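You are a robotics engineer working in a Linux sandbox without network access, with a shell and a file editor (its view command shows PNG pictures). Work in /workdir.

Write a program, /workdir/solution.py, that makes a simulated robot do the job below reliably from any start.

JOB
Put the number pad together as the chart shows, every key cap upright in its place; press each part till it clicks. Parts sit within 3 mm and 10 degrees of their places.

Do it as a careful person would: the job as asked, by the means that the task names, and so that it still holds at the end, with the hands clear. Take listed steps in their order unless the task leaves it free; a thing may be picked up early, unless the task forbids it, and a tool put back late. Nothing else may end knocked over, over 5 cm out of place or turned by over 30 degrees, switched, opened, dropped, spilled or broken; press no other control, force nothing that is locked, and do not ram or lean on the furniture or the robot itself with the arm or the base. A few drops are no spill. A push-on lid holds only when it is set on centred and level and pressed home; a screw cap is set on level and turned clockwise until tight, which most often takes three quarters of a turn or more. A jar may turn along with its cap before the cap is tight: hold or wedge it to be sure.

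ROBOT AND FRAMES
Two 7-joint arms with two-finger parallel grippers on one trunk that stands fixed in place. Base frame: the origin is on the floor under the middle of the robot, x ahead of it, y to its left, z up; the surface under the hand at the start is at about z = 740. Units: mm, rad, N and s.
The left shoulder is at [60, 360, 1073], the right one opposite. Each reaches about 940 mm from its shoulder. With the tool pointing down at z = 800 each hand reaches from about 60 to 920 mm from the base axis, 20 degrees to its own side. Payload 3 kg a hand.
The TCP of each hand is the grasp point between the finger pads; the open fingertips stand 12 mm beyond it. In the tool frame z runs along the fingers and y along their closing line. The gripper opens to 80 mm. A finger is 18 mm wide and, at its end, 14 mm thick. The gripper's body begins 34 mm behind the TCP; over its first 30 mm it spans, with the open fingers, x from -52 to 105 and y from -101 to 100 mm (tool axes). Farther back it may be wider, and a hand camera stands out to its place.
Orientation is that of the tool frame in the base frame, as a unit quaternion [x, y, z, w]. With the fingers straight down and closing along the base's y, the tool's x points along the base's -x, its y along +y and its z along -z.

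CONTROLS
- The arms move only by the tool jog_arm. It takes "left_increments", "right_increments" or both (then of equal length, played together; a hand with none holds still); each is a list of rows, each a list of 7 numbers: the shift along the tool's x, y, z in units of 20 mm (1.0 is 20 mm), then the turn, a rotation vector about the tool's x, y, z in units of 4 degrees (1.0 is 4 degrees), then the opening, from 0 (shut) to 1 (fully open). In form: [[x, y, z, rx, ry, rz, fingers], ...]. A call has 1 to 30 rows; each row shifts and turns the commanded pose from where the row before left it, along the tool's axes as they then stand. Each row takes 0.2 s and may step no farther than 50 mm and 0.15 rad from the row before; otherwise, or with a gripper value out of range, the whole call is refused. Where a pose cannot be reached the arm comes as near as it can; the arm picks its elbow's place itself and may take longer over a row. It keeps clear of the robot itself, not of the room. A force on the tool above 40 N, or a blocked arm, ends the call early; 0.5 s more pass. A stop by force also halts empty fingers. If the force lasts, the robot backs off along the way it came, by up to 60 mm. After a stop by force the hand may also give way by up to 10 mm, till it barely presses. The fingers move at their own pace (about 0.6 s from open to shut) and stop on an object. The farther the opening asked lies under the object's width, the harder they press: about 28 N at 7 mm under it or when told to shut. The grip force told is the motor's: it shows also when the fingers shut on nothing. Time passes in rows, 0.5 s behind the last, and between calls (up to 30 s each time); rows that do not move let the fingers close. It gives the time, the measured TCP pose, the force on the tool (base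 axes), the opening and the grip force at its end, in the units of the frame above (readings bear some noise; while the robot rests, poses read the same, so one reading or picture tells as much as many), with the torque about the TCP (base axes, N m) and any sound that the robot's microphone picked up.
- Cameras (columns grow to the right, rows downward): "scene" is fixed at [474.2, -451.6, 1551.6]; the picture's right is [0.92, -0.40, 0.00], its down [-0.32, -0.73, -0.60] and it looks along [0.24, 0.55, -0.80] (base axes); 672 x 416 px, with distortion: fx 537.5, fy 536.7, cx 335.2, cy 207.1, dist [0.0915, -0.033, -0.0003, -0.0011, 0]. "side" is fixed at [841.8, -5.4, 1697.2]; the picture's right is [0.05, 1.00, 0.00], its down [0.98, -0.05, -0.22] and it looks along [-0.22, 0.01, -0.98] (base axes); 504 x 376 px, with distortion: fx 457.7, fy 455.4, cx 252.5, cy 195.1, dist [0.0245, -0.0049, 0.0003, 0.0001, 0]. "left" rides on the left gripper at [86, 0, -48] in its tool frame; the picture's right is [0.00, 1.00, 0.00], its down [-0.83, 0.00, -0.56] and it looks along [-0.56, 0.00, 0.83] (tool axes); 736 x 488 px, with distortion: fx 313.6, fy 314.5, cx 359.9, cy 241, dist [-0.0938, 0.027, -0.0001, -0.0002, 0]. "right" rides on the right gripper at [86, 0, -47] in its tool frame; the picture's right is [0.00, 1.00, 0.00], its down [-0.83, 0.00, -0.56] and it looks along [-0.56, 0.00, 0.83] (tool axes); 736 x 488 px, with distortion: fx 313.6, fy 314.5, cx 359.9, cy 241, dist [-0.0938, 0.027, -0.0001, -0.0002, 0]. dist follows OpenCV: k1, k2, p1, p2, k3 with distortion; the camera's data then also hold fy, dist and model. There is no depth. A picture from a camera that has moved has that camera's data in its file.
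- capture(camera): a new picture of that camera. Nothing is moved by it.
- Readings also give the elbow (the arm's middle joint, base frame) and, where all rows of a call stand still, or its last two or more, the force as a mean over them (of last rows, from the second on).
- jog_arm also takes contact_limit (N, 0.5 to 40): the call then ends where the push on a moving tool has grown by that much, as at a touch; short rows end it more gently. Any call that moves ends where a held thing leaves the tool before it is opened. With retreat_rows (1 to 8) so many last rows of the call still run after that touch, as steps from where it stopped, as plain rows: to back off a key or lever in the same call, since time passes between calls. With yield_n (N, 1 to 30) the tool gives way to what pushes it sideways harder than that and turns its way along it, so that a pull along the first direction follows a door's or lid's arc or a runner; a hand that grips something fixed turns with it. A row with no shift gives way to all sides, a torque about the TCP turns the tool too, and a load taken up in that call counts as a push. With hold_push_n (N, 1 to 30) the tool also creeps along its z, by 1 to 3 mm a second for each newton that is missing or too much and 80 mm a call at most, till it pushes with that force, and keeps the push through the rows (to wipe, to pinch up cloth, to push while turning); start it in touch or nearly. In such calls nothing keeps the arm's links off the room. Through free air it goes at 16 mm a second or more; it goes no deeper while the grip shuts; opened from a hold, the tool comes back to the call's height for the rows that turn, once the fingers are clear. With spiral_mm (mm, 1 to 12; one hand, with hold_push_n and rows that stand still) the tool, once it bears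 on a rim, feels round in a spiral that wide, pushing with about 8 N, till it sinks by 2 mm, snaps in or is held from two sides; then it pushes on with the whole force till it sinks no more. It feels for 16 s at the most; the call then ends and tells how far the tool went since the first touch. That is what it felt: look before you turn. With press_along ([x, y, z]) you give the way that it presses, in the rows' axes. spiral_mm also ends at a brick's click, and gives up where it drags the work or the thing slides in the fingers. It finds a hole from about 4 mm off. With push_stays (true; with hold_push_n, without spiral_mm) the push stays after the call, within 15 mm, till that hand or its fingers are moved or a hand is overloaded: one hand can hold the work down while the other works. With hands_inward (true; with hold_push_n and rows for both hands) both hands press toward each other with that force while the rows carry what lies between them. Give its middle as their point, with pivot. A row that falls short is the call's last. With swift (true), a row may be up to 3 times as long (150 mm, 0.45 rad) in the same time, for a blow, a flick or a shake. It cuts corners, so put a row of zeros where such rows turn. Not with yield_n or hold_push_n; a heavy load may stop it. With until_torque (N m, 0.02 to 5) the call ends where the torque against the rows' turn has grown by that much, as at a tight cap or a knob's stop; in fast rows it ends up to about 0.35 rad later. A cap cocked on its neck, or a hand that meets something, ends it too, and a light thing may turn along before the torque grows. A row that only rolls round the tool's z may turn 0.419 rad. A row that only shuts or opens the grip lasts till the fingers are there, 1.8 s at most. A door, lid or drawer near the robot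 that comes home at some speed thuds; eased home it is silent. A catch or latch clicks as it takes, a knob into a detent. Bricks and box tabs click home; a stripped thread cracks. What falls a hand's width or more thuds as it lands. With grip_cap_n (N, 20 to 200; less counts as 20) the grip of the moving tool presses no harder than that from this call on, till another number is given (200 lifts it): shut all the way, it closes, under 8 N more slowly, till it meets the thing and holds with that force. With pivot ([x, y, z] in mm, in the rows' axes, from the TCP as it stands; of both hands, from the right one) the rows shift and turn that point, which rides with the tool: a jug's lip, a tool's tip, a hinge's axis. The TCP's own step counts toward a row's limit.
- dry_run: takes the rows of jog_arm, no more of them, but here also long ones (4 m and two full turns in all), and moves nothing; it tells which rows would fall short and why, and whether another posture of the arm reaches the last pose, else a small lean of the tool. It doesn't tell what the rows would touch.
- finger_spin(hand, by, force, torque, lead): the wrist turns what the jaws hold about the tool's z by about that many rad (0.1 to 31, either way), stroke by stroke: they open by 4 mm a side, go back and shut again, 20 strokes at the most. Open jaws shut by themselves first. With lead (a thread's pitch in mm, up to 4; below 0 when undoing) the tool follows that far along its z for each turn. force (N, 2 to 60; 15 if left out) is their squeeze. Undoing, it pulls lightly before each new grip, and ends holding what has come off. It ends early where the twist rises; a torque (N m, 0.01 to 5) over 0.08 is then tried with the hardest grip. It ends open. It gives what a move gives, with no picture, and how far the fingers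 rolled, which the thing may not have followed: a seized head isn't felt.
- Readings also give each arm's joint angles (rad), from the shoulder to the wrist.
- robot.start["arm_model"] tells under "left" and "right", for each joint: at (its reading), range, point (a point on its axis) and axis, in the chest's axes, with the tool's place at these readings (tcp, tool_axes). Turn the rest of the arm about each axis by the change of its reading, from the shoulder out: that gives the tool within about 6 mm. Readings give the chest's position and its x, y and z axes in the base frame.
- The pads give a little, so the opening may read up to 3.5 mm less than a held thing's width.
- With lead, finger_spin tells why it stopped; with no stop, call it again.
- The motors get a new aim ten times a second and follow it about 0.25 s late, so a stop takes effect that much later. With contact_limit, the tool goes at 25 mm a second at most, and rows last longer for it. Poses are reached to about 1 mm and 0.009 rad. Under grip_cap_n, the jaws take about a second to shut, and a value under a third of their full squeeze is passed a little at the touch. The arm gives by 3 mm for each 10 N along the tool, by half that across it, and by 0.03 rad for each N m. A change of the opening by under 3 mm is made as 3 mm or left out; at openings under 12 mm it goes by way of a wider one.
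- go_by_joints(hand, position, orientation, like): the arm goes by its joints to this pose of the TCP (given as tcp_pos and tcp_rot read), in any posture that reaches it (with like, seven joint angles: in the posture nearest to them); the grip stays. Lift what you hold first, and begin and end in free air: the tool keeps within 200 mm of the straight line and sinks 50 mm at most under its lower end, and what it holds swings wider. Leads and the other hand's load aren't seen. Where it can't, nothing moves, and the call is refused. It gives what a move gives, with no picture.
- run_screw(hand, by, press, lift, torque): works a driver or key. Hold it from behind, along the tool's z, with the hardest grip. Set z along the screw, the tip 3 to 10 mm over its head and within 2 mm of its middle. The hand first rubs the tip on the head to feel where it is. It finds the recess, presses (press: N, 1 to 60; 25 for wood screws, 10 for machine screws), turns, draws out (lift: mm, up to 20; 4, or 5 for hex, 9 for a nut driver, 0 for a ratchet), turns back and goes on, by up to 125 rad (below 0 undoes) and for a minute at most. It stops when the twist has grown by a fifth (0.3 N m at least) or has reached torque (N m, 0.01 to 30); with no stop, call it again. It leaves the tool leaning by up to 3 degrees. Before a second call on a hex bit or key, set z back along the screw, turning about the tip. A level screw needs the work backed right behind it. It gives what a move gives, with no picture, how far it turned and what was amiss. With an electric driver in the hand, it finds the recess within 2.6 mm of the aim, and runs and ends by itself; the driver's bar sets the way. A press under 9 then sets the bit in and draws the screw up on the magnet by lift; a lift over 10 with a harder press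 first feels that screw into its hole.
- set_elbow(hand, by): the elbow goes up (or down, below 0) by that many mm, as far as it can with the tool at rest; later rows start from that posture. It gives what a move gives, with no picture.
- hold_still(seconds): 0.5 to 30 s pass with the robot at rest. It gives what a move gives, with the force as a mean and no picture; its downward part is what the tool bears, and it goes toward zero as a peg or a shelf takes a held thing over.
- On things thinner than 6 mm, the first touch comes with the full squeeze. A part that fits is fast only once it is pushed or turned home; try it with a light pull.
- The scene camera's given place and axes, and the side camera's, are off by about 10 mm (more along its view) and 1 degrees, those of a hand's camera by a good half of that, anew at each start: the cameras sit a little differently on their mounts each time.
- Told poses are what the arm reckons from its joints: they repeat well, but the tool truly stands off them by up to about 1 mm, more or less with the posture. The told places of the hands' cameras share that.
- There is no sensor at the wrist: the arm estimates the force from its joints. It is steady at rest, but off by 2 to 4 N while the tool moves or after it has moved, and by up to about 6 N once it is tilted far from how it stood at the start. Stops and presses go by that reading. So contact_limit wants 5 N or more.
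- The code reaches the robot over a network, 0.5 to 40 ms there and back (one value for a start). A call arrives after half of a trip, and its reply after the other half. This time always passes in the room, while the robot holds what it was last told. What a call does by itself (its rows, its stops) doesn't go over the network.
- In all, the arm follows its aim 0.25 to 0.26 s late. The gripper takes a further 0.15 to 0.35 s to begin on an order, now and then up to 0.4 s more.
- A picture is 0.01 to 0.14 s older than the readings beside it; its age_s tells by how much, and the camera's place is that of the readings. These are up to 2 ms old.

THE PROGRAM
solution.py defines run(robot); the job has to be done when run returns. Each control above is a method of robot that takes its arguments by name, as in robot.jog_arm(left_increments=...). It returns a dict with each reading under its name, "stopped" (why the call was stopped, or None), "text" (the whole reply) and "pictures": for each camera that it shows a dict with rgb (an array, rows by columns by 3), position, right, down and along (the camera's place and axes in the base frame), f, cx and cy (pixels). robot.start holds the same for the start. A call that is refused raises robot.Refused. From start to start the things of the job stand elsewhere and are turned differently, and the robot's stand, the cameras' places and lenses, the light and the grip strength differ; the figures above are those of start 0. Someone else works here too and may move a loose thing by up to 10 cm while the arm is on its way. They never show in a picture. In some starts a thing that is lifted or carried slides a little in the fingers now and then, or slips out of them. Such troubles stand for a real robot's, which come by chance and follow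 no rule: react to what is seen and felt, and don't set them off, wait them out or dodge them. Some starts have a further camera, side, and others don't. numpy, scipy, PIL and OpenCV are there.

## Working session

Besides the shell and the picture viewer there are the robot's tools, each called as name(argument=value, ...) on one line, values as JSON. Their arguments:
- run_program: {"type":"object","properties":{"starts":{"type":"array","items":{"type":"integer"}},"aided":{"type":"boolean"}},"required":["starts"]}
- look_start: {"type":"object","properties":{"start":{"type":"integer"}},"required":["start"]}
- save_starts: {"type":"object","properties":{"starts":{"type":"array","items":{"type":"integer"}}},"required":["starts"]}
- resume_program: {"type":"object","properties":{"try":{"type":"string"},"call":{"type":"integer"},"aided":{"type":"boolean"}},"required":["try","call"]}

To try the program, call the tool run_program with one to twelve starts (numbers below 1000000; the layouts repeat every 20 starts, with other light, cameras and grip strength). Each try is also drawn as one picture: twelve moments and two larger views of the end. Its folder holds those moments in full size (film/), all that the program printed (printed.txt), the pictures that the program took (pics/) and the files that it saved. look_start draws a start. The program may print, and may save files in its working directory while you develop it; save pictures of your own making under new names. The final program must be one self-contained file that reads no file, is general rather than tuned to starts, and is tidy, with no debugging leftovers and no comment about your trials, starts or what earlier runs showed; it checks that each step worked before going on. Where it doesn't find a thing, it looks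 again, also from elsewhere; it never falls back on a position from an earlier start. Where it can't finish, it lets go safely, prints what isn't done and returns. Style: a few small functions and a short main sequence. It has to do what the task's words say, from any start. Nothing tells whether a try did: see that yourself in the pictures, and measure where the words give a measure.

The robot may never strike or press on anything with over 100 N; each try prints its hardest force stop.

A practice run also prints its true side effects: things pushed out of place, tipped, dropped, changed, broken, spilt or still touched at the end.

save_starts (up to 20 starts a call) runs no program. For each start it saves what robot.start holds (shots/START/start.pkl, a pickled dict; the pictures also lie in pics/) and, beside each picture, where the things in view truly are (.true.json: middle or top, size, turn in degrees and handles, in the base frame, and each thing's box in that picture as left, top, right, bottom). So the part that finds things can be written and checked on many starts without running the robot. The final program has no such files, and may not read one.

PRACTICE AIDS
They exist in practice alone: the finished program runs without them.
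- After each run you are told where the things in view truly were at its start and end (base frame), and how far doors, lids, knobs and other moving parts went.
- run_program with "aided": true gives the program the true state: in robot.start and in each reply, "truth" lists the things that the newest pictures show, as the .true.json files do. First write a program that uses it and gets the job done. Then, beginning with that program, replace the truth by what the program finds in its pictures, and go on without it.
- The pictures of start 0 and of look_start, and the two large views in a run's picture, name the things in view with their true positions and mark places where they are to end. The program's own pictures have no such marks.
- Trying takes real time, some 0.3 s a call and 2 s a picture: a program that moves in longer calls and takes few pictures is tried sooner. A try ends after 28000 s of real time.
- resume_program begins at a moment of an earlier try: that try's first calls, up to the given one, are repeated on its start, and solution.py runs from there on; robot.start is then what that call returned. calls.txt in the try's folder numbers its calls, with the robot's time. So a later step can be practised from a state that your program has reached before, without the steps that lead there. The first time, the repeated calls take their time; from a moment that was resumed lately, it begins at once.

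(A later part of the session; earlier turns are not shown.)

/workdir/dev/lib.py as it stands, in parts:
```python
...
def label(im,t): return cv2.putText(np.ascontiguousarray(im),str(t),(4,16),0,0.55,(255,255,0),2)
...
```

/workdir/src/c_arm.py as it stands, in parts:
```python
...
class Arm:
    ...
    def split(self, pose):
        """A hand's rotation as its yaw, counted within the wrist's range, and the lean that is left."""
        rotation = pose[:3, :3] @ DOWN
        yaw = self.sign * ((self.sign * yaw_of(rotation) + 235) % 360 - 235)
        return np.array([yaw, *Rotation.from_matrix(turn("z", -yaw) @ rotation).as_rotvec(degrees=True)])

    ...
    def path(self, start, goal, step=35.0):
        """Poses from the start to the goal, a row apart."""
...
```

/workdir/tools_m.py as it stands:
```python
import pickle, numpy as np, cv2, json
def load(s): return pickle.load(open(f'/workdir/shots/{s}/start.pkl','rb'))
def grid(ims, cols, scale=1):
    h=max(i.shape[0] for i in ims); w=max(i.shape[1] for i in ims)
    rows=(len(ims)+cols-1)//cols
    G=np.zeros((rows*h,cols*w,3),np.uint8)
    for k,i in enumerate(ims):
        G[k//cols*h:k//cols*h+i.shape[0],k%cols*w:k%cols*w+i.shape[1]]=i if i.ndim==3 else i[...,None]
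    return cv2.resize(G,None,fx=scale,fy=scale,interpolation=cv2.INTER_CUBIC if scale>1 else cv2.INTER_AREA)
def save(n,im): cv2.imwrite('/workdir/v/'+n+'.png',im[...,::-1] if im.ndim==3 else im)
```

run_program(starts=[19,20,21,22,23,24,25,26,27,28])

```text
start 19: the program ran to its end; ended at 956 s after 727 calls; force stops 0; side effects: none; picture: runs/033_start19/film.png
truly, at the start (base frame, mm): penlight cell middle [849.0, 135.0, 757.0], turned -90.0 degrees; cell cover middle [849.0, -135.0, 755.0], turned -86.0 degrees; key cap middle [672.0, 168.0, 755.0], turned -92.0 degrees; key cap middle [789.0, -157.0, 755.0], turned -68.0 degrees; key cap middle [674.0, 222.0, 755.0], turned -68.0 degrees; key cap middle [787.0, 226.0, 755.0], turned -85.0 degrees; key cap middle [728.0, 113.0, 755.0], turned -89.0 degrees; key cap middle [733.0, -100.0, 755.0], turned 6.0 degrees; key cap middle [673.0, 110.0, 755.0], turned -101.0 degrees; key cap middle [729.0, 227.0, 755.0], turned -82.0 degrees; key cap middle [730.0, 169.0, 755.0], turned -112.0 degrees; key cap middle [729.0, -216.0, 755.0], turned -10.0 degrees; key cap middle [673.0, -216.0, 755.0], turned -75.0 degrees; key cap middle [790.0, -215.0, 755.0], turned -108.0 degrees; key cap middle [731.0, -157.0, 755.0], turned -74.0 degrees; wide key cap middle [790.0, 111.0, 755.0], turned -109.0 degrees
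truly, at the end (base frame, mm): penlight cell middle [798.0, 6.0, 760.0], turned -90.0 degrees; cell cover middle [798.0, 6.0, 765.0], turned -90.0 degrees; key cap middle [769.0, 34.0, 776.0], turned -89.0 degrees; key cap middle [769.0, 15.0, 776.0], turned -90.0 degrees; key cap middle [769.0, -4.0, 776.0], turned -90.0 degrees; key cap middle [769.0, -23.0, 776.0], turned -90.0 degrees; key cap middle [750.0, 34.0, 776.0], turned -90.0 degrees; key cap middle [750.0, 15.0, 776.0], turned -83.0 degrees; key cap middle [750.0, -4.0, 776.0], turned -90.0 degrees; key cap middle [731.0, 34.0, 776.0], turned -90.0 degrees; key cap middle [731.0, 15.0, 776.0], turned -90.0 degrees; key cap middle [731.0, -4.0, 776.0], turned -90.0 degrees; key cap middle [712.0, 34.0, 776.0], turned -90.0 degrees; key cap middle [712.0, 15.0, 776.0], turned -89.0 degrees; key cap middle [712.0, -4.0, 776.0], turned -90.0 degrees; wide key cap middle [693.0, 25.0, 776.0], turned -90.0 degrees
The number pad is together.

start 20: the program ran to its end; ended at 1031 s after 752 calls; force stops 0; side effects: none; picture: runs/033_start20/film.png
truly, at the start (base frame, mm): penlight cell middle [849.0, 135.0, 757.0], turned -90.0 degrees; cell cover middle [849.0, -135.0, 755.0], turned -86.0 degrees; key cap middle [672.0, 168.0, 755.0], turned -92.0 degrees; key cap middle [789.0, -157.0, 755.0], turned -68.0 degrees; key cap middle [674.0, 222.0, 755.0], turned -68.0 degrees; key cap middle [787.0, 226.0, 755.0], turned -85.0 degrees; key cap middle [728.0, 113.0, 755.0], turned -89.0 degrees; key cap middle [733.0, -100.0, 755.0], turned 6.0 degrees; key cap middle [673.0, 110.0, 755.0], turned -101.0 degrees; key cap middle [729.0, 227.0, 755.0], turned -82.0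 degrees; key cap middle [730.0, 169.0, 755.0], turned -112.0 degrees; key cap middle [729.0, -216.0, 755.0], turned -10.0 degrees; key cap middle [673.0, -216.0, 755.0], turned -75.0 degrees; key cap middle [790.0, -215.0, 755.0], turned -108.0 degrees; key cap middle [731.0, -157.0, 755.0], turned -74.0 degrees; wide key cap middle [790.0, 111.0, 755.0], turned -109.0 degrees
truly, at the end (base frame, mm): penlight cell middle [797.0, 5.0, 760.0], turned -89.0 degrees; cell cover middle [797.0, 5.0, 765.0], turned -90.0 degrees; key cap middle [769.0, 34.0, 776.0], turned -91.0 degrees; key cap middle [769.0, 15.0, 776.0], turned -89.0 degrees; key cap middle [769.0, -4.0, 776.0], turned -89.0 degrees; key cap middle [769.0, -23.0, 776.0], turned -90.0 degrees; key cap middle [750.0, 34.0, 776.0], turned -90.0 degrees; key cap middle [750.0, 15.0, 776.0], turned -89.0 degrees; key cap middle [750.0, -4.0, 776.0], turned -90.0 degrees; key cap middle [731.0, 34.0, 776.0], turned -90.0 degrees; key cap middle [731.0, 15.0, 776.0], turned -90.0 degrees; key cap middle [731.0, -4.0, 776.0], turned -90.0 degrees; key cap middle [711.0, 34.0, 776.0], turned -91.0 degrees; key cap middle [712.0, 14.0, 776.0], turned -88.0 degrees; key cap middle [712.0, -5.0, 776.0], turned -91.0 degrees; wide key cap middle [692.0, 24.0, 776.0], turned -90.0 degrees
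The number pad is together.

start 21: the program ran to its end; ended at 868 s after 657 calls; force stops 0; side effects: none; picture: runs/033_start21/film.png
truly, at the start (base frame, mm): penlight cell middle [849.0, 135.0, 757.0], turned -90.0 degrees; cell cover middle [849.0, -135.0, 755.0], turned -86.0 degrees; key cap middle [672.0, 168.0, 755.0], turned -92.0 degrees; key cap middle [789.0, -157.0, 755.0], turned -68.0 degrees; key cap middle [674.0, 222.0, 755.0], turned -68.0 degrees; key cap middle [787.0, 226.0, 755.0], turned -85.0 degrees; key cap middle [728.0, 113.0, 755.0], turned -89.0 degrees; key cap middle [733.0, -100.0, 755.0], turned 6.0 degrees; key cap middle [673.0, 110.0, 755.0], turned -101.0 degrees; key cap middle [729.0, 227.0, 755.0], turned -82.0 degrees; key cap middle [730.0, 169.0, 755.0], turned -112.0 degrees; key cap middle [729.0, -216.0, 755.0], turned -10.0 degrees; key cap middle [673.0, -216.0, 755.0], turned -75.0 degrees; key cap middle [790.0, -215.0, 755.0], turned -108.0 degrees; key cap middle [731.0, -157.0, 755.0], turned -74.0 degrees; wide key cap middle [790.0, 111.0, 755.0], turned -109.0 degrees
truly, at the end (base frame, mm): penlight cell middle [798.0, 5.0, 760.0], turned -90.0 degrees; cell cover middle [798.0, 5.0, 765.0], turned -90.0 degrees; key cap middle [769.0, 34.0, 776.0], turned -90.0 degrees; key cap middle [769.0, 15.0, 776.0], turned -90.0 degrees; key cap middle [769.0, -4.0, 776.0], turned -90.0 degrees; key cap middle [769.0, -23.0, 776.0], turned -90.0 degrees; key cap middle [750.0, 34.0, 776.0], turned -90.0 degrees; key cap middle [750.0, 15.0, 776.0], turned -89.0 degrees; key cap middle [750.0, -4.0, 776.0], turned -90.0 degrees; key cap middle [731.0, 34.0, 776.0],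 turned -90.0 degrees; key cap middle [731.0, 15.0, 776.0], turned -90.0 degrees; key cap middle [731.0, -4.0, 776.0], turned -90.0 degrees; key cap middle [712.0, 34.0, 776.0], turned -90.0 degrees; key cap middle [712.0, 15.0, 776.0], turned -89.0 degrees; key cap middle [712.0, -4.0, 776.0], turned -90.0 degrees; wide key cap middle [693.0, 24.0, 776.0], turned -90.0 degrees
The number pad is together.

start 22: the program ran to its end; ended at 891 s after 668 calls; force stops 0; side effects: none; picture: runs/033_start22/film.png
truly, at the start (base frame, mm): penlight cell middle [849.0, 135.0, 757.0], turned -90.0 degrees; cell cover middle [849.0, -135.0, 755.0], turned -86.0 degrees; key cap middle [672.0, 168.0, 755.0], turned -92.0 degrees; key cap middle [789.0, -157.0, 755.0], turned -68.0 degrees; key cap middle [674.0, 222.0, 755.0], turned -68.0 degrees; key cap middle [787.0, 226.0, 755.0], turned -85.0 degrees; key cap middle [728.0, 113.0, 755.0], turned -89.0 degrees; key cap middle [733.0, -100.0, 755.0], turned 6.0 degrees; key cap middle [673.0, 110.0, 755.0], turned -101.0 degrees; key cap middle [729.0, 227.0, 755.0], turned -82.0 degrees; key cap middle [730.0, 169.0, 755.0], turned -112.0 degrees; key cap middle [729.0, -216.0, 755.0], turned -10.0 degrees; key cap middle [673.0, -216.0, 755.0], turned -75.0 degrees; key cap middle [790.0, -215.0, 755.0], turned -108.0 degrees; key cap middle [731.0, -157.0, 755.0], turned -74.0 degrees; wide key cap middle [790.0, 111.0, 755.0], turned -109.0 degrees
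truly, at the end (base frame, mm): penlight cell middle [797.0, 5.0, 760.0], turned -90.0 degrees; cell cover middle [797.0, 5.0, 765.0], turned 90.0 degrees; key cap middle [769.0, 34.0, 776.0], turned -89.0 degrees; key cap middle [769.0, 15.0, 776.0], turned -90.0 degrees; key cap middle [769.0, -4.0, 776.0], turned -90.0 degrees; key cap middle [769.0, -23.0, 776.0], turned -90.0 degrees; key cap middle [750.0, 34.0, 776.0], turned -89.0 degrees; key cap middle [750.0, 15.0, 776.0], turned -90.0 degrees; key cap middle [750.0, -4.0, 776.0], turned -90.0 degrees; key cap middle [731.0, 34.0, 776.0], turned -90.0 degrees; key cap middle [731.0, 15.0, 776.0], turned -91.0 degrees; key cap middle [731.0, -4.0, 776.0], turned -90.0 degrees; key cap middle [712.0, 34.0, 776.0], turned -89.0 degrees; key cap middle [712.0, 15.0, 776.0], turned -90.0 degrees; key cap middle [712.0, -4.0, 776.0], turned -89.0 degrees; wide key cap middle [693.0, 24.0, 776.0], turned -90.0 degrees
The number pad is together.

start 23: the program ran to its end; ended at 876 s after 666 calls; force stops 0; side effects: none; picture: runs/033_start23/film.png
truly, at the start (base frame, mm): penlight cell middle [849.0, 135.0, 757.0], turned -90.0 degrees; cell cover middle [849.0, -135.0, 755.0], turned -86.0 degrees; key cap middle [672.0, 168.0, 755.0], turned -92.0 degrees; key cap middle [789.0, -157.0, 755.0], turned -68.0 degrees; key cap middle [674.0, 222.0, 755.0], turned -68.0 degrees; key cap middle [787.0, 226.0, 755.0], turned -85.0 degrees; key cap middle [728.0, 113.0, 755.0], turned -89.0 degrees; key cap middle [733.0, -100.0, 755.0], turned 6.0 degrees; key cap middle [673.0, 110.0, 755.0], turned -101.0 degrees; key cap middle [729.0, 227.0, 755.0], turned -82.0 degrees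; key cap middle [730.0, 169.0, 755.0], turned -112.0 degrees; key cap middle [729.0, -216.0, 755.0], turned -10.0 degrees; key cap middle [673.0, -216.0, 755.0], turned -75.0 degrees; key cap middle [790.0, -215.0, 755.0], turned -108.0 degrees; key cap middle [731.0, -157.0, 755.0], turned -74.0 degrees; wide key cap middle [790.0, 111.0, 755.0], turned -109.0 degrees
truly, at the end (base frame, mm): penlight cell middle [798.0, 6.0, 760.0], turned -90.0 degrees; cell cover middle [798.0, 6.0, 765.0], turned -90.0 degrees; key cap middle [769.0, 34.0, 776.0], turned -90.0 degrees; key cap middle [769.0, 15.0, 776.0], turned -89.0 degrees; key cap middle [769.0, -4.0, 776.0], turned -90.0 degrees; key cap middle [769.0, -23.0, 777.0], turned -90.0 degrees; key cap middle [750.0, 34.0, 776.0], turned -90.0 degrees; key cap middle [750.0, 15.0, 776.0], turned -89.0 degrees; key cap middle [750.0, -4.0, 776.0], turned -90.0 degrees; key cap middle [731.0, 34.0, 776.0], turned -90.0 degrees; key cap middle [731.0, 15.0, 776.0], turned -90.0 degrees; key cap middle [731.0, -4.0, 776.0], turned -90.0 degrees; key cap middle [712.0, 34.0, 776.0], turned -90.0 degrees; key cap middle [712.0, 15.0, 776.0], turned -90.0 degrees; key cap middle [712.0, -4.0, 776.0], turned -90.0 degrees; wide key cap middle [693.0, 25.0, 776.0], turned -90.0 degrees
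The number pad is together.

start 24: the program ran to its end; ended at 1496 s after 1088 calls; force stops 0; side effects: none; picture: runs/033_start24/film.png
truly, at the start (base frame, mm): penlight cell middle [849.0, 135.0, 757.0], turned -90.0 degrees; cell cover middle [849.0, -135.0, 755.0], turned -86.0 degrees; key cap middle [672.0, 168.0, 755.0], turned -92.0 degrees; key cap middle [789.0, -157.0, 755.0], turned -68.0 degrees; key cap middle [674.0, 222.0, 755.0], turned -68.0 degrees; key cap middle [787.0, 226.0, 755.0], turned -85.0 degrees; key cap middle [728.0, 113.0, 755.0], turned -89.0 degrees; key cap middle [733.0, -100.0, 755.0], turned 6.0 degrees; key cap middle [673.0, 110.0, 755.0], turned -101.0 degrees; key cap middle [729.0, 227.0, 755.0], turned -82.0 degrees; key cap middle [730.0, 169.0, 755.0], turned -112.0 degrees; key cap middle [729.0, -216.0, 755.0], turned -10.0 degrees; key cap middle [673.0, -216.0, 755.0], turned -75.0 degrees; key cap middle [790.0, -215.0, 755.0], turned -108.0 degrees; key cap middle [731.0, -157.0, 755.0], turned -74.0 degrees; wide key cap middle [790.0, 111.0, 755.0], turned -109.0 degrees
truly, at the end (base frame, mm): penlight cell middle [798.0, 4.0, 760.0], turned -90.0 degrees; cell cover middle [798.0, 4.0, 765.0], turned -90.0 degrees; key cap middle [769.0, 33.0, 776.0], turned -90.0 degrees; key cap middle [769.0, 14.0, 776.0], turned -89.0 degrees; key cap middle [769.0, -5.0, 776.0], turned -90.0 degrees; key cap middle [769.0, -24.0, 776.0], turned -89.0 degrees; key cap middle [750.0, 33.0, 776.0], turned -90.0 degrees; key cap middle [750.0, 14.0, 776.0], turned -90.0 degrees; key cap middle [750.0, -5.0, 776.0], turned -91.0 degrees; key cap middle [731.0, 33.0, 776.0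], turned -90.0 degrees; key cap middle [731.0, 14.0, 777.0], turned -90.0 degrees; key cap middle [731.0, -5.0, 776.0], turned -90.0 degrees; key cap middle [712.0, 33.0, 776.0], turned -90.0 degrees; key cap middle [712.0, 14.0, 776.0], turned -90.0 degrees; key cap middle [712.0, -5.0, 776.0], turned -90.0 degrees; wide key cap middle [693.0, 23.0, 776.0], turned -89.0 degrees
The number pad is together.

start 25: the program ran to its end; ended at 1489 s after 1098 calls; force stops 0; side effects: none; picture: runs/033_start25/film.png
truly, at the start (base frame, mm): penlight cell middle [849.0, 135.0, 757.0], turned -90.0 degrees; cell cover middle [849.0, -135.0, 755.0], turned -86.0 degrees; key cap middle [672.0, 168.0, 755.0], turned -92.0 degrees; key cap middle [789.0, -157.0, 755.0], turned -68.0 degrees; key cap middle [674.0, 222.0, 755.0], turned -68.0 degrees; key cap middle [787.0, 226.0, 755.0], turned -85.0 degrees; key cap middle [728.0, 113.0, 755.0], turned -89.0 degrees; key cap middle [733.0, -100.0, 755.0], turned 6.0 degrees; key cap middle [673.0, 110.0, 755.0], turned -101.0 degrees; key cap middle [729.0, 227.0, 755.0], turned -82.0 degrees; key cap middle [730.0, 169.0, 755.0], turned -112.0 degrees; key cap middle [729.0, -216.0, 755.0], turned -10.0 degrees; key cap middle [673.0, -216.0, 755.0], turned -75.0 degrees; key cap middle [790.0, -215.0, 755.0], turned -108.0 degrees; key cap middle [731.0, -157.0, 755.0], turned -74.0 degrees; wide key cap middle [790.0, 111.0, 755.0], turned -109.0 degrees
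truly, at the end (base frame, mm): penlight cell middle [797.0, 4.0, 760.0], turned -90.0 degrees; cell cover middle [797.0, 4.0, 765.0], turned -90.0 degrees; key cap middle [769.0, 33.0, 776.0], turned -89.0 degrees; key cap middle [769.0, 14.0, 776.0], turned -90.0 degrees; key cap middle [769.0, -5.0, 777.0], turned -90.0 degrees; key cap middle [769.0, -24.0, 777.0], turned -90.0 degrees; key cap middle [750.0, 33.0, 776.0], turned -90.0 degrees; key cap middle [750.0, 14.0, 776.0], turned -90.0 degrees; key cap middle [750.0, -5.0, 776.0], turned -90.0 degrees; key cap middle [731.0, 33.0, 776.0], turned -90.0 degrees; key cap middle [731.0, 14.0, 776.0], turned -90.0 degrees; key cap middle [731.0, -5.0, 776.0], turned -89.0 degrees; key cap middle [712.0, 33.0, 776.0], turned -90.0 degrees; key cap middle [712.0, 14.0, 776.0], turned -90.0 degrees; key cap middle [712.0, -5.0, 776.0], turned -90.0 degrees; wide key cap middle [693.0, 23.0, 777.0], turned -90.0 degrees
The number pad is together.

start 26: the program ran to its end; ended at 1399 s after 1039 calls; force stops 0; side effects: none; picture: runs/033_start26/film.png
truly, at the start (base frame, mm): penlight cell middle [849.0, 135.0, 757.0], turned -90.0 degrees; cell cover middle [849.0, -135.0, 755.0], turned -86.0 degrees; key cap middle [672.0, 168.0, 755.0], turned -92.0 degrees; key cap middle [789.0, -157.0, 755.0], turned -68.0 degrees; key cap middle [674.0, 222.0, 755.0], turned -68.0 degrees; key cap middle [787.0, 226.0, 755.0], turned -85.0 degrees; key cap middle [728.0, 113.0, 755.0], turned -89.0 degrees; key cap middle [733.0, -100.0, 755.0], turned 6.0 degrees; key cap middle [673.0, 110.0, 755.0], turned -101.0 degrees; key cap middle [729.0, 227.0, 755.0], turned -82.0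 degrees; key cap middle [730.0, 169.0, 755.0], turned -112.0 degrees; key cap middle [729.0, -216.0, 755.0], turned -10.0 degrees; key cap middle [673.0, -216.0, 755.0], turned -75.0 degrees; key cap middle [790.0, -215.0, 755.0], turned -108.0 degrees; key cap middle [731.0, -157.0, 755.0], turned -74.0 degrees; wide key cap middle [790.0, 111.0, 755.0], turned -109.0 degrees
truly, at the end (base frame, mm): penlight cell middle [797.0, 4.0, 760.0], turned -89.0 degrees; cell cover middle [797.0, 4.0, 765.0], turned -90.0 degrees; key cap middle [769.0, 33.0, 776.0], turned -91.0 degrees; key cap middle [769.0, 14.0, 776.0], turned -90.0 degrees; key cap middle [769.0, -5.0, 776.0], turned -91.0 degrees; key cap middle [769.0, -24.0, 776.0], turned -90.0 degrees; key cap middle [750.0, 33.0, 776.0], turned -90.0 degrees; key cap middle [750.0, 14.0, 776.0], turned -90.0 degrees; key cap middle [750.0, -5.0, 776.0], turned -90.0 degrees; key cap middle [731.0, 34.0, 776.0], turned -90.0 degrees; key cap middle [731.0, 14.0, 776.0], turned -91.0 degrees; key cap middle [731.0, -5.0, 776.0], turned -90.0 degrees; key cap middle [712.0, 34.0, 776.0], turned -90.0 degrees; key cap middle [712.0, 15.0, 776.0], turned -90.0 degrees; key cap middle [712.0, -4.0, 776.0], turned -90.0 degrees; wide key cap middle [693.0, 24.0, 776.0], turned -90.0 degrees
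The number pad is together.

start 27: the program ran to its end; ended at 890 s after 662 calls; force stops 0; side effects: none; picture: runs/033_start27/film.png
truly, at the start (base frame, mm): penlight cell middle [849.0, 135.0, 757.0], turned -90.0 degrees; cell cover middle [849.0, -135.0, 755.0], turned -86.0 degrees; key cap middle [672.0, 168.0, 755.0], turned -92.0 degrees; key cap middle [789.0, -157.0, 755.0], turned -68.0 degrees; key cap middle [674.0, 222.0, 755.0], turned -68.0 degrees; key cap middle [787.0, 226.0, 755.0], turned -85.0 degrees; key cap middle [728.0, 113.0, 755.0], turned -89.0 degrees; key cap middle [733.0, -100.0, 755.0], turned 6.0 degrees; key cap middle [673.0, 110.0, 755.0], turned -101.0 degrees; key cap middle [729.0, 227.0, 755.0], turned -82.0 degrees; key cap middle [730.0, 169.0, 755.0], turned -112.0 degrees; key cap middle [729.0, -216.0, 755.0], turned -10.0 degrees; key cap middle [673.0, -216.0, 755.0], turned -75.0 degrees; key cap middle [790.0, -215.0, 755.0], turned -108.0 degrees; key cap middle [731.0, -157.0, 755.0], turned -74.0 degrees; wide key cap middle [790.0, 111.0, 755.0], turned -109.0 degrees
truly, at the end (base frame, mm): penlight cell middle [798.0, 5.0, 760.0], turned -90.0 degrees; cell cover middle [798.0, 5.0, 765.0], turned 90.0 degrees; key cap middle [769.0, 33.0, 776.0], turned -90.0 degrees; key cap middle [769.0, 14.0, 777.0], turned -90.0 degrees; key cap middle [769.0, -5.0, 776.0], turned -90.0 degrees; key cap middle [769.0, -24.0, 776.0], turned -90.0 degrees; key cap middle [750.0, 33.0, 776.0], turned -89.0 degrees; key cap middle [750.0, 14.0, 776.0], turned -90.0 degrees; key cap middle [750.0, -5.0, 776.0], turned -90.0 degrees; key cap middle [731.0, 33.0, 776.0], turned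 -90.0 degrees; key cap middle [731.0, 14.0, 776.0], turned -90.0 degrees; key cap middle [731.0, -5.0, 776.0], turned -90.0 degrees; key cap middle [712.0, 33.0, 776.0], turned -90.0 degrees; key cap middle [712.0, 14.0, 776.0], turned -90.0 degrees; key cap middle [712.0, -5.0, 776.0], turned -90.0 degrees; wide key cap middle [693.0, 24.0, 776.0], turned -90.0 degrees
The number pad is together.

start 28: the program ran to its end; ended at 878 s after 667 calls; force stops 0; side effects: none; picture: runs/033_start28/film.png
truly, at the start (base frame, mm): penlight cell middle [849.0, 135.0, 757.0], turned -90.0 degrees; cell cover middle [849.0, -135.0, 755.0], turned -86.0 degrees; key cap middle [672.0, 168.0, 755.0], turned -92.0 degrees; key cap middle [789.0, -157.0, 755.0], turned -68.0 degrees; key cap middle [674.0, 222.0, 755.0], turned -68.0 degrees; key cap middle [787.0, 226.0, 755.0], turned -85.0 degrees; key cap middle [728.0, 113.0, 755.0], turned -89.0 degrees; key cap middle [733.0, -100.0, 755.0], turned 6.0 degrees; key cap middle [673.0, 110.0, 755.0], turned -101.0 degrees; key cap middle [729.0, 227.0, 755.0], turned -82.0 degrees; key cap middle [730.0, 169.0, 755.0], turned -112.0 degrees; key cap middle [729.0, -216.0, 755.0], turned -10.0 degrees; key cap middle [673.0, -216.0, 755.0], turned -75.0 degrees; key cap middle [790.0, -215.0, 755.0], turned -108.0 degrees; key cap middle [731.0, -157.0, 755.0], turned -74.0 degrees; wide key cap middle [790.0, 111.0, 755.0], turned -109.0 degrees
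truly, at the end (base frame, mm): penlight cell middle [797.0, 5.0, 760.0], turned -91.0 degrees; cell cover middle [797.0, 5.0, 765.0], turned 91.0 degrees; key cap middle [768.0, 34.0, 776.0], turned -89.0 degrees; key cap middle [769.0, 15.0, 776.0], turned -89.0 degrees; key cap middle [769.0, -4.0, 776.0], turned -90.0 degrees; key cap middle [769.0, -23.0, 776.0], turned -90.0 degrees; key cap middle [749.0, 33.0, 776.0], turned -89.0 degrees; key cap middle [750.0, 14.0, 776.0], turned -90.0 degrees; key cap middle [750.0, -5.0, 776.0], turned -89.0 degrees; key cap middle [730.0, 33.0, 776.0], turned -90.0 degrees; key cap middle [730.0, 14.0, 776.0], turned -90.0 degrees; key cap middle [731.0, -5.0, 776.0], turned -90.0 degrees; key cap middle [711.0, 33.0, 776.0], turned -89.0 degrees; key cap middle [711.0, 14.0, 776.0], turned -88.0 degrees; key cap middle [712.0, -5.0, 776.0], turned -89.0 degrees; wide key cap middle [693.0, 23.0, 777.0], turned -89.0 degrees
The number pad is together.
```

```bash
cd /workdir; ls runs/033_start22; ls runs/033_start22/pics | head -50 | tr '\n' ' '; ls runs/033_start22/pics | wc -l; ls runs/033_start22/film; head -c 700 runs/033_start22/calls.txt; sed -n 100,103p runs/033_start22/calls.txt | cut -c1-400; cat dev/pv.py
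```

```text
calls.txt
film
film.png
pics
printed.txt
solution.py
000_left.json 000_left.png 000_right.json 000_right.png 000_scene.json 000_scene.png 000_side.json 000_side.png 008_right.json 008_right.png 012_right.json 012_right.png 015_right.json 015_right.png 019_right.json 019_right.png 022_right.json 022_right.png 026_right.json 026_right.png 029_right.json 029_right.png 039_right.json 039_right.png 042_right.json 042_right.png 046_right.json 046_right.png 049_right.json 049_right.png 053_right.json 053_right.png 059_left.json 059_left.png 063_left.json 063_left.png 066_left.json 066_left.png 070_left.json 070_left.png 073_left.json 073_left.png 077_left.json 077_left.png 080_left.json 080_left.png 090_left.json 090_left.png 094_left.json 094_left.png 220
00_0s.png
01_36s.png
02_72s.png
03_97s.png
04_137s.png
05_223s.png
06_310s.png
07_426s.png
08_582s.png
09_681s.png
10_797s.png
11_891s.png
1 2.2 s jog_arm
2 3.0 s go_by_joints
3 4.7 s jog_arm
4 5.5 s go_by_joints
5 8.6 s jog_arm
6 9.5 s jog_arm
7 9.5 s capture
8 10.6 s jog_arm
9 11.5 s jog_arm
10 11.5 s capture
11 13.2 s jog_arm
12 14.2 s jog_arm
13 14.2 s capture
14 16.3 s jog_arm
15 17.2 s jog_arm
16 17.2 s capture
17 19.5 s jog_arm
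18 20.4 s jog_arm
19 20.4 s capture
20 22.6 s jog_arm
21 23.5 s jog_arm
22 23.5 s capture
23 25.0 s jog_arm
24 25.9 s jog_arm
25 25.9 s capture
26 29.7 s jog_arm
27 30.6 s jog_arm
28 32.9 s jog_arm
29 33.6 s jog_arm
30 34.6 s jog_arm
31 36.3 s jog_arm
32 37.2 s jog_arm
33 37.2 s capture
34 39.0 s jog_arm
35 39.9 s jog_arm
36 39.9 s capture
37 42.5 s jog_arm
38 43.4 s jog_arm
39 43.4 s capture
40 4100 117.1 s jog_arm
101 117.1 s capture
102 119.0 s jog_arm
103 120.7 s jog_arm
from lib import *
r,s=int(sys.argv[1]),int(sys.argv[2]); L=rl(r,s)
ims=[label(show(view_of(L[int(i)]),tint=False),f"{i} {L[int(i)]['tag']}") for i in sys.argv[3:]]
save('a',grid(ims,3 if len(ims)>4 else 2,0.7 if len(ims)>4 else 1))
```

```bash
cd /workdir/dev; cat > pp.py <<'E'
from lib import *
import os
def pics(r,s):
    d=f'/workdir/runs/{r:03d}_start{s}/pics/'; return sorted((f for f in glob.glob(d+'*.png') if not os.path.basename(f).startswith('000')),key=lambda f:int(os.path.basename(f).split('_')[0]))
if __name__=='__main__':
    ims=[]
    for a in sys.argv[2:]:
        s,ns=a.split(':'); P=pics(int(sys.argv[1]),int(s))
        for n in ns.split(','): ims.append(label(cv2.imread(P[int(n)])[...,::-1],f'{s}: {n} {os.path.basename(P[int(n)])}'))
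    save('a',grid(ims,4,0.55))
E
python pp.py 33 22:10,27,28,29 27:10,27,28,29 28:10,27,28,29
```

```text
(no output)
```

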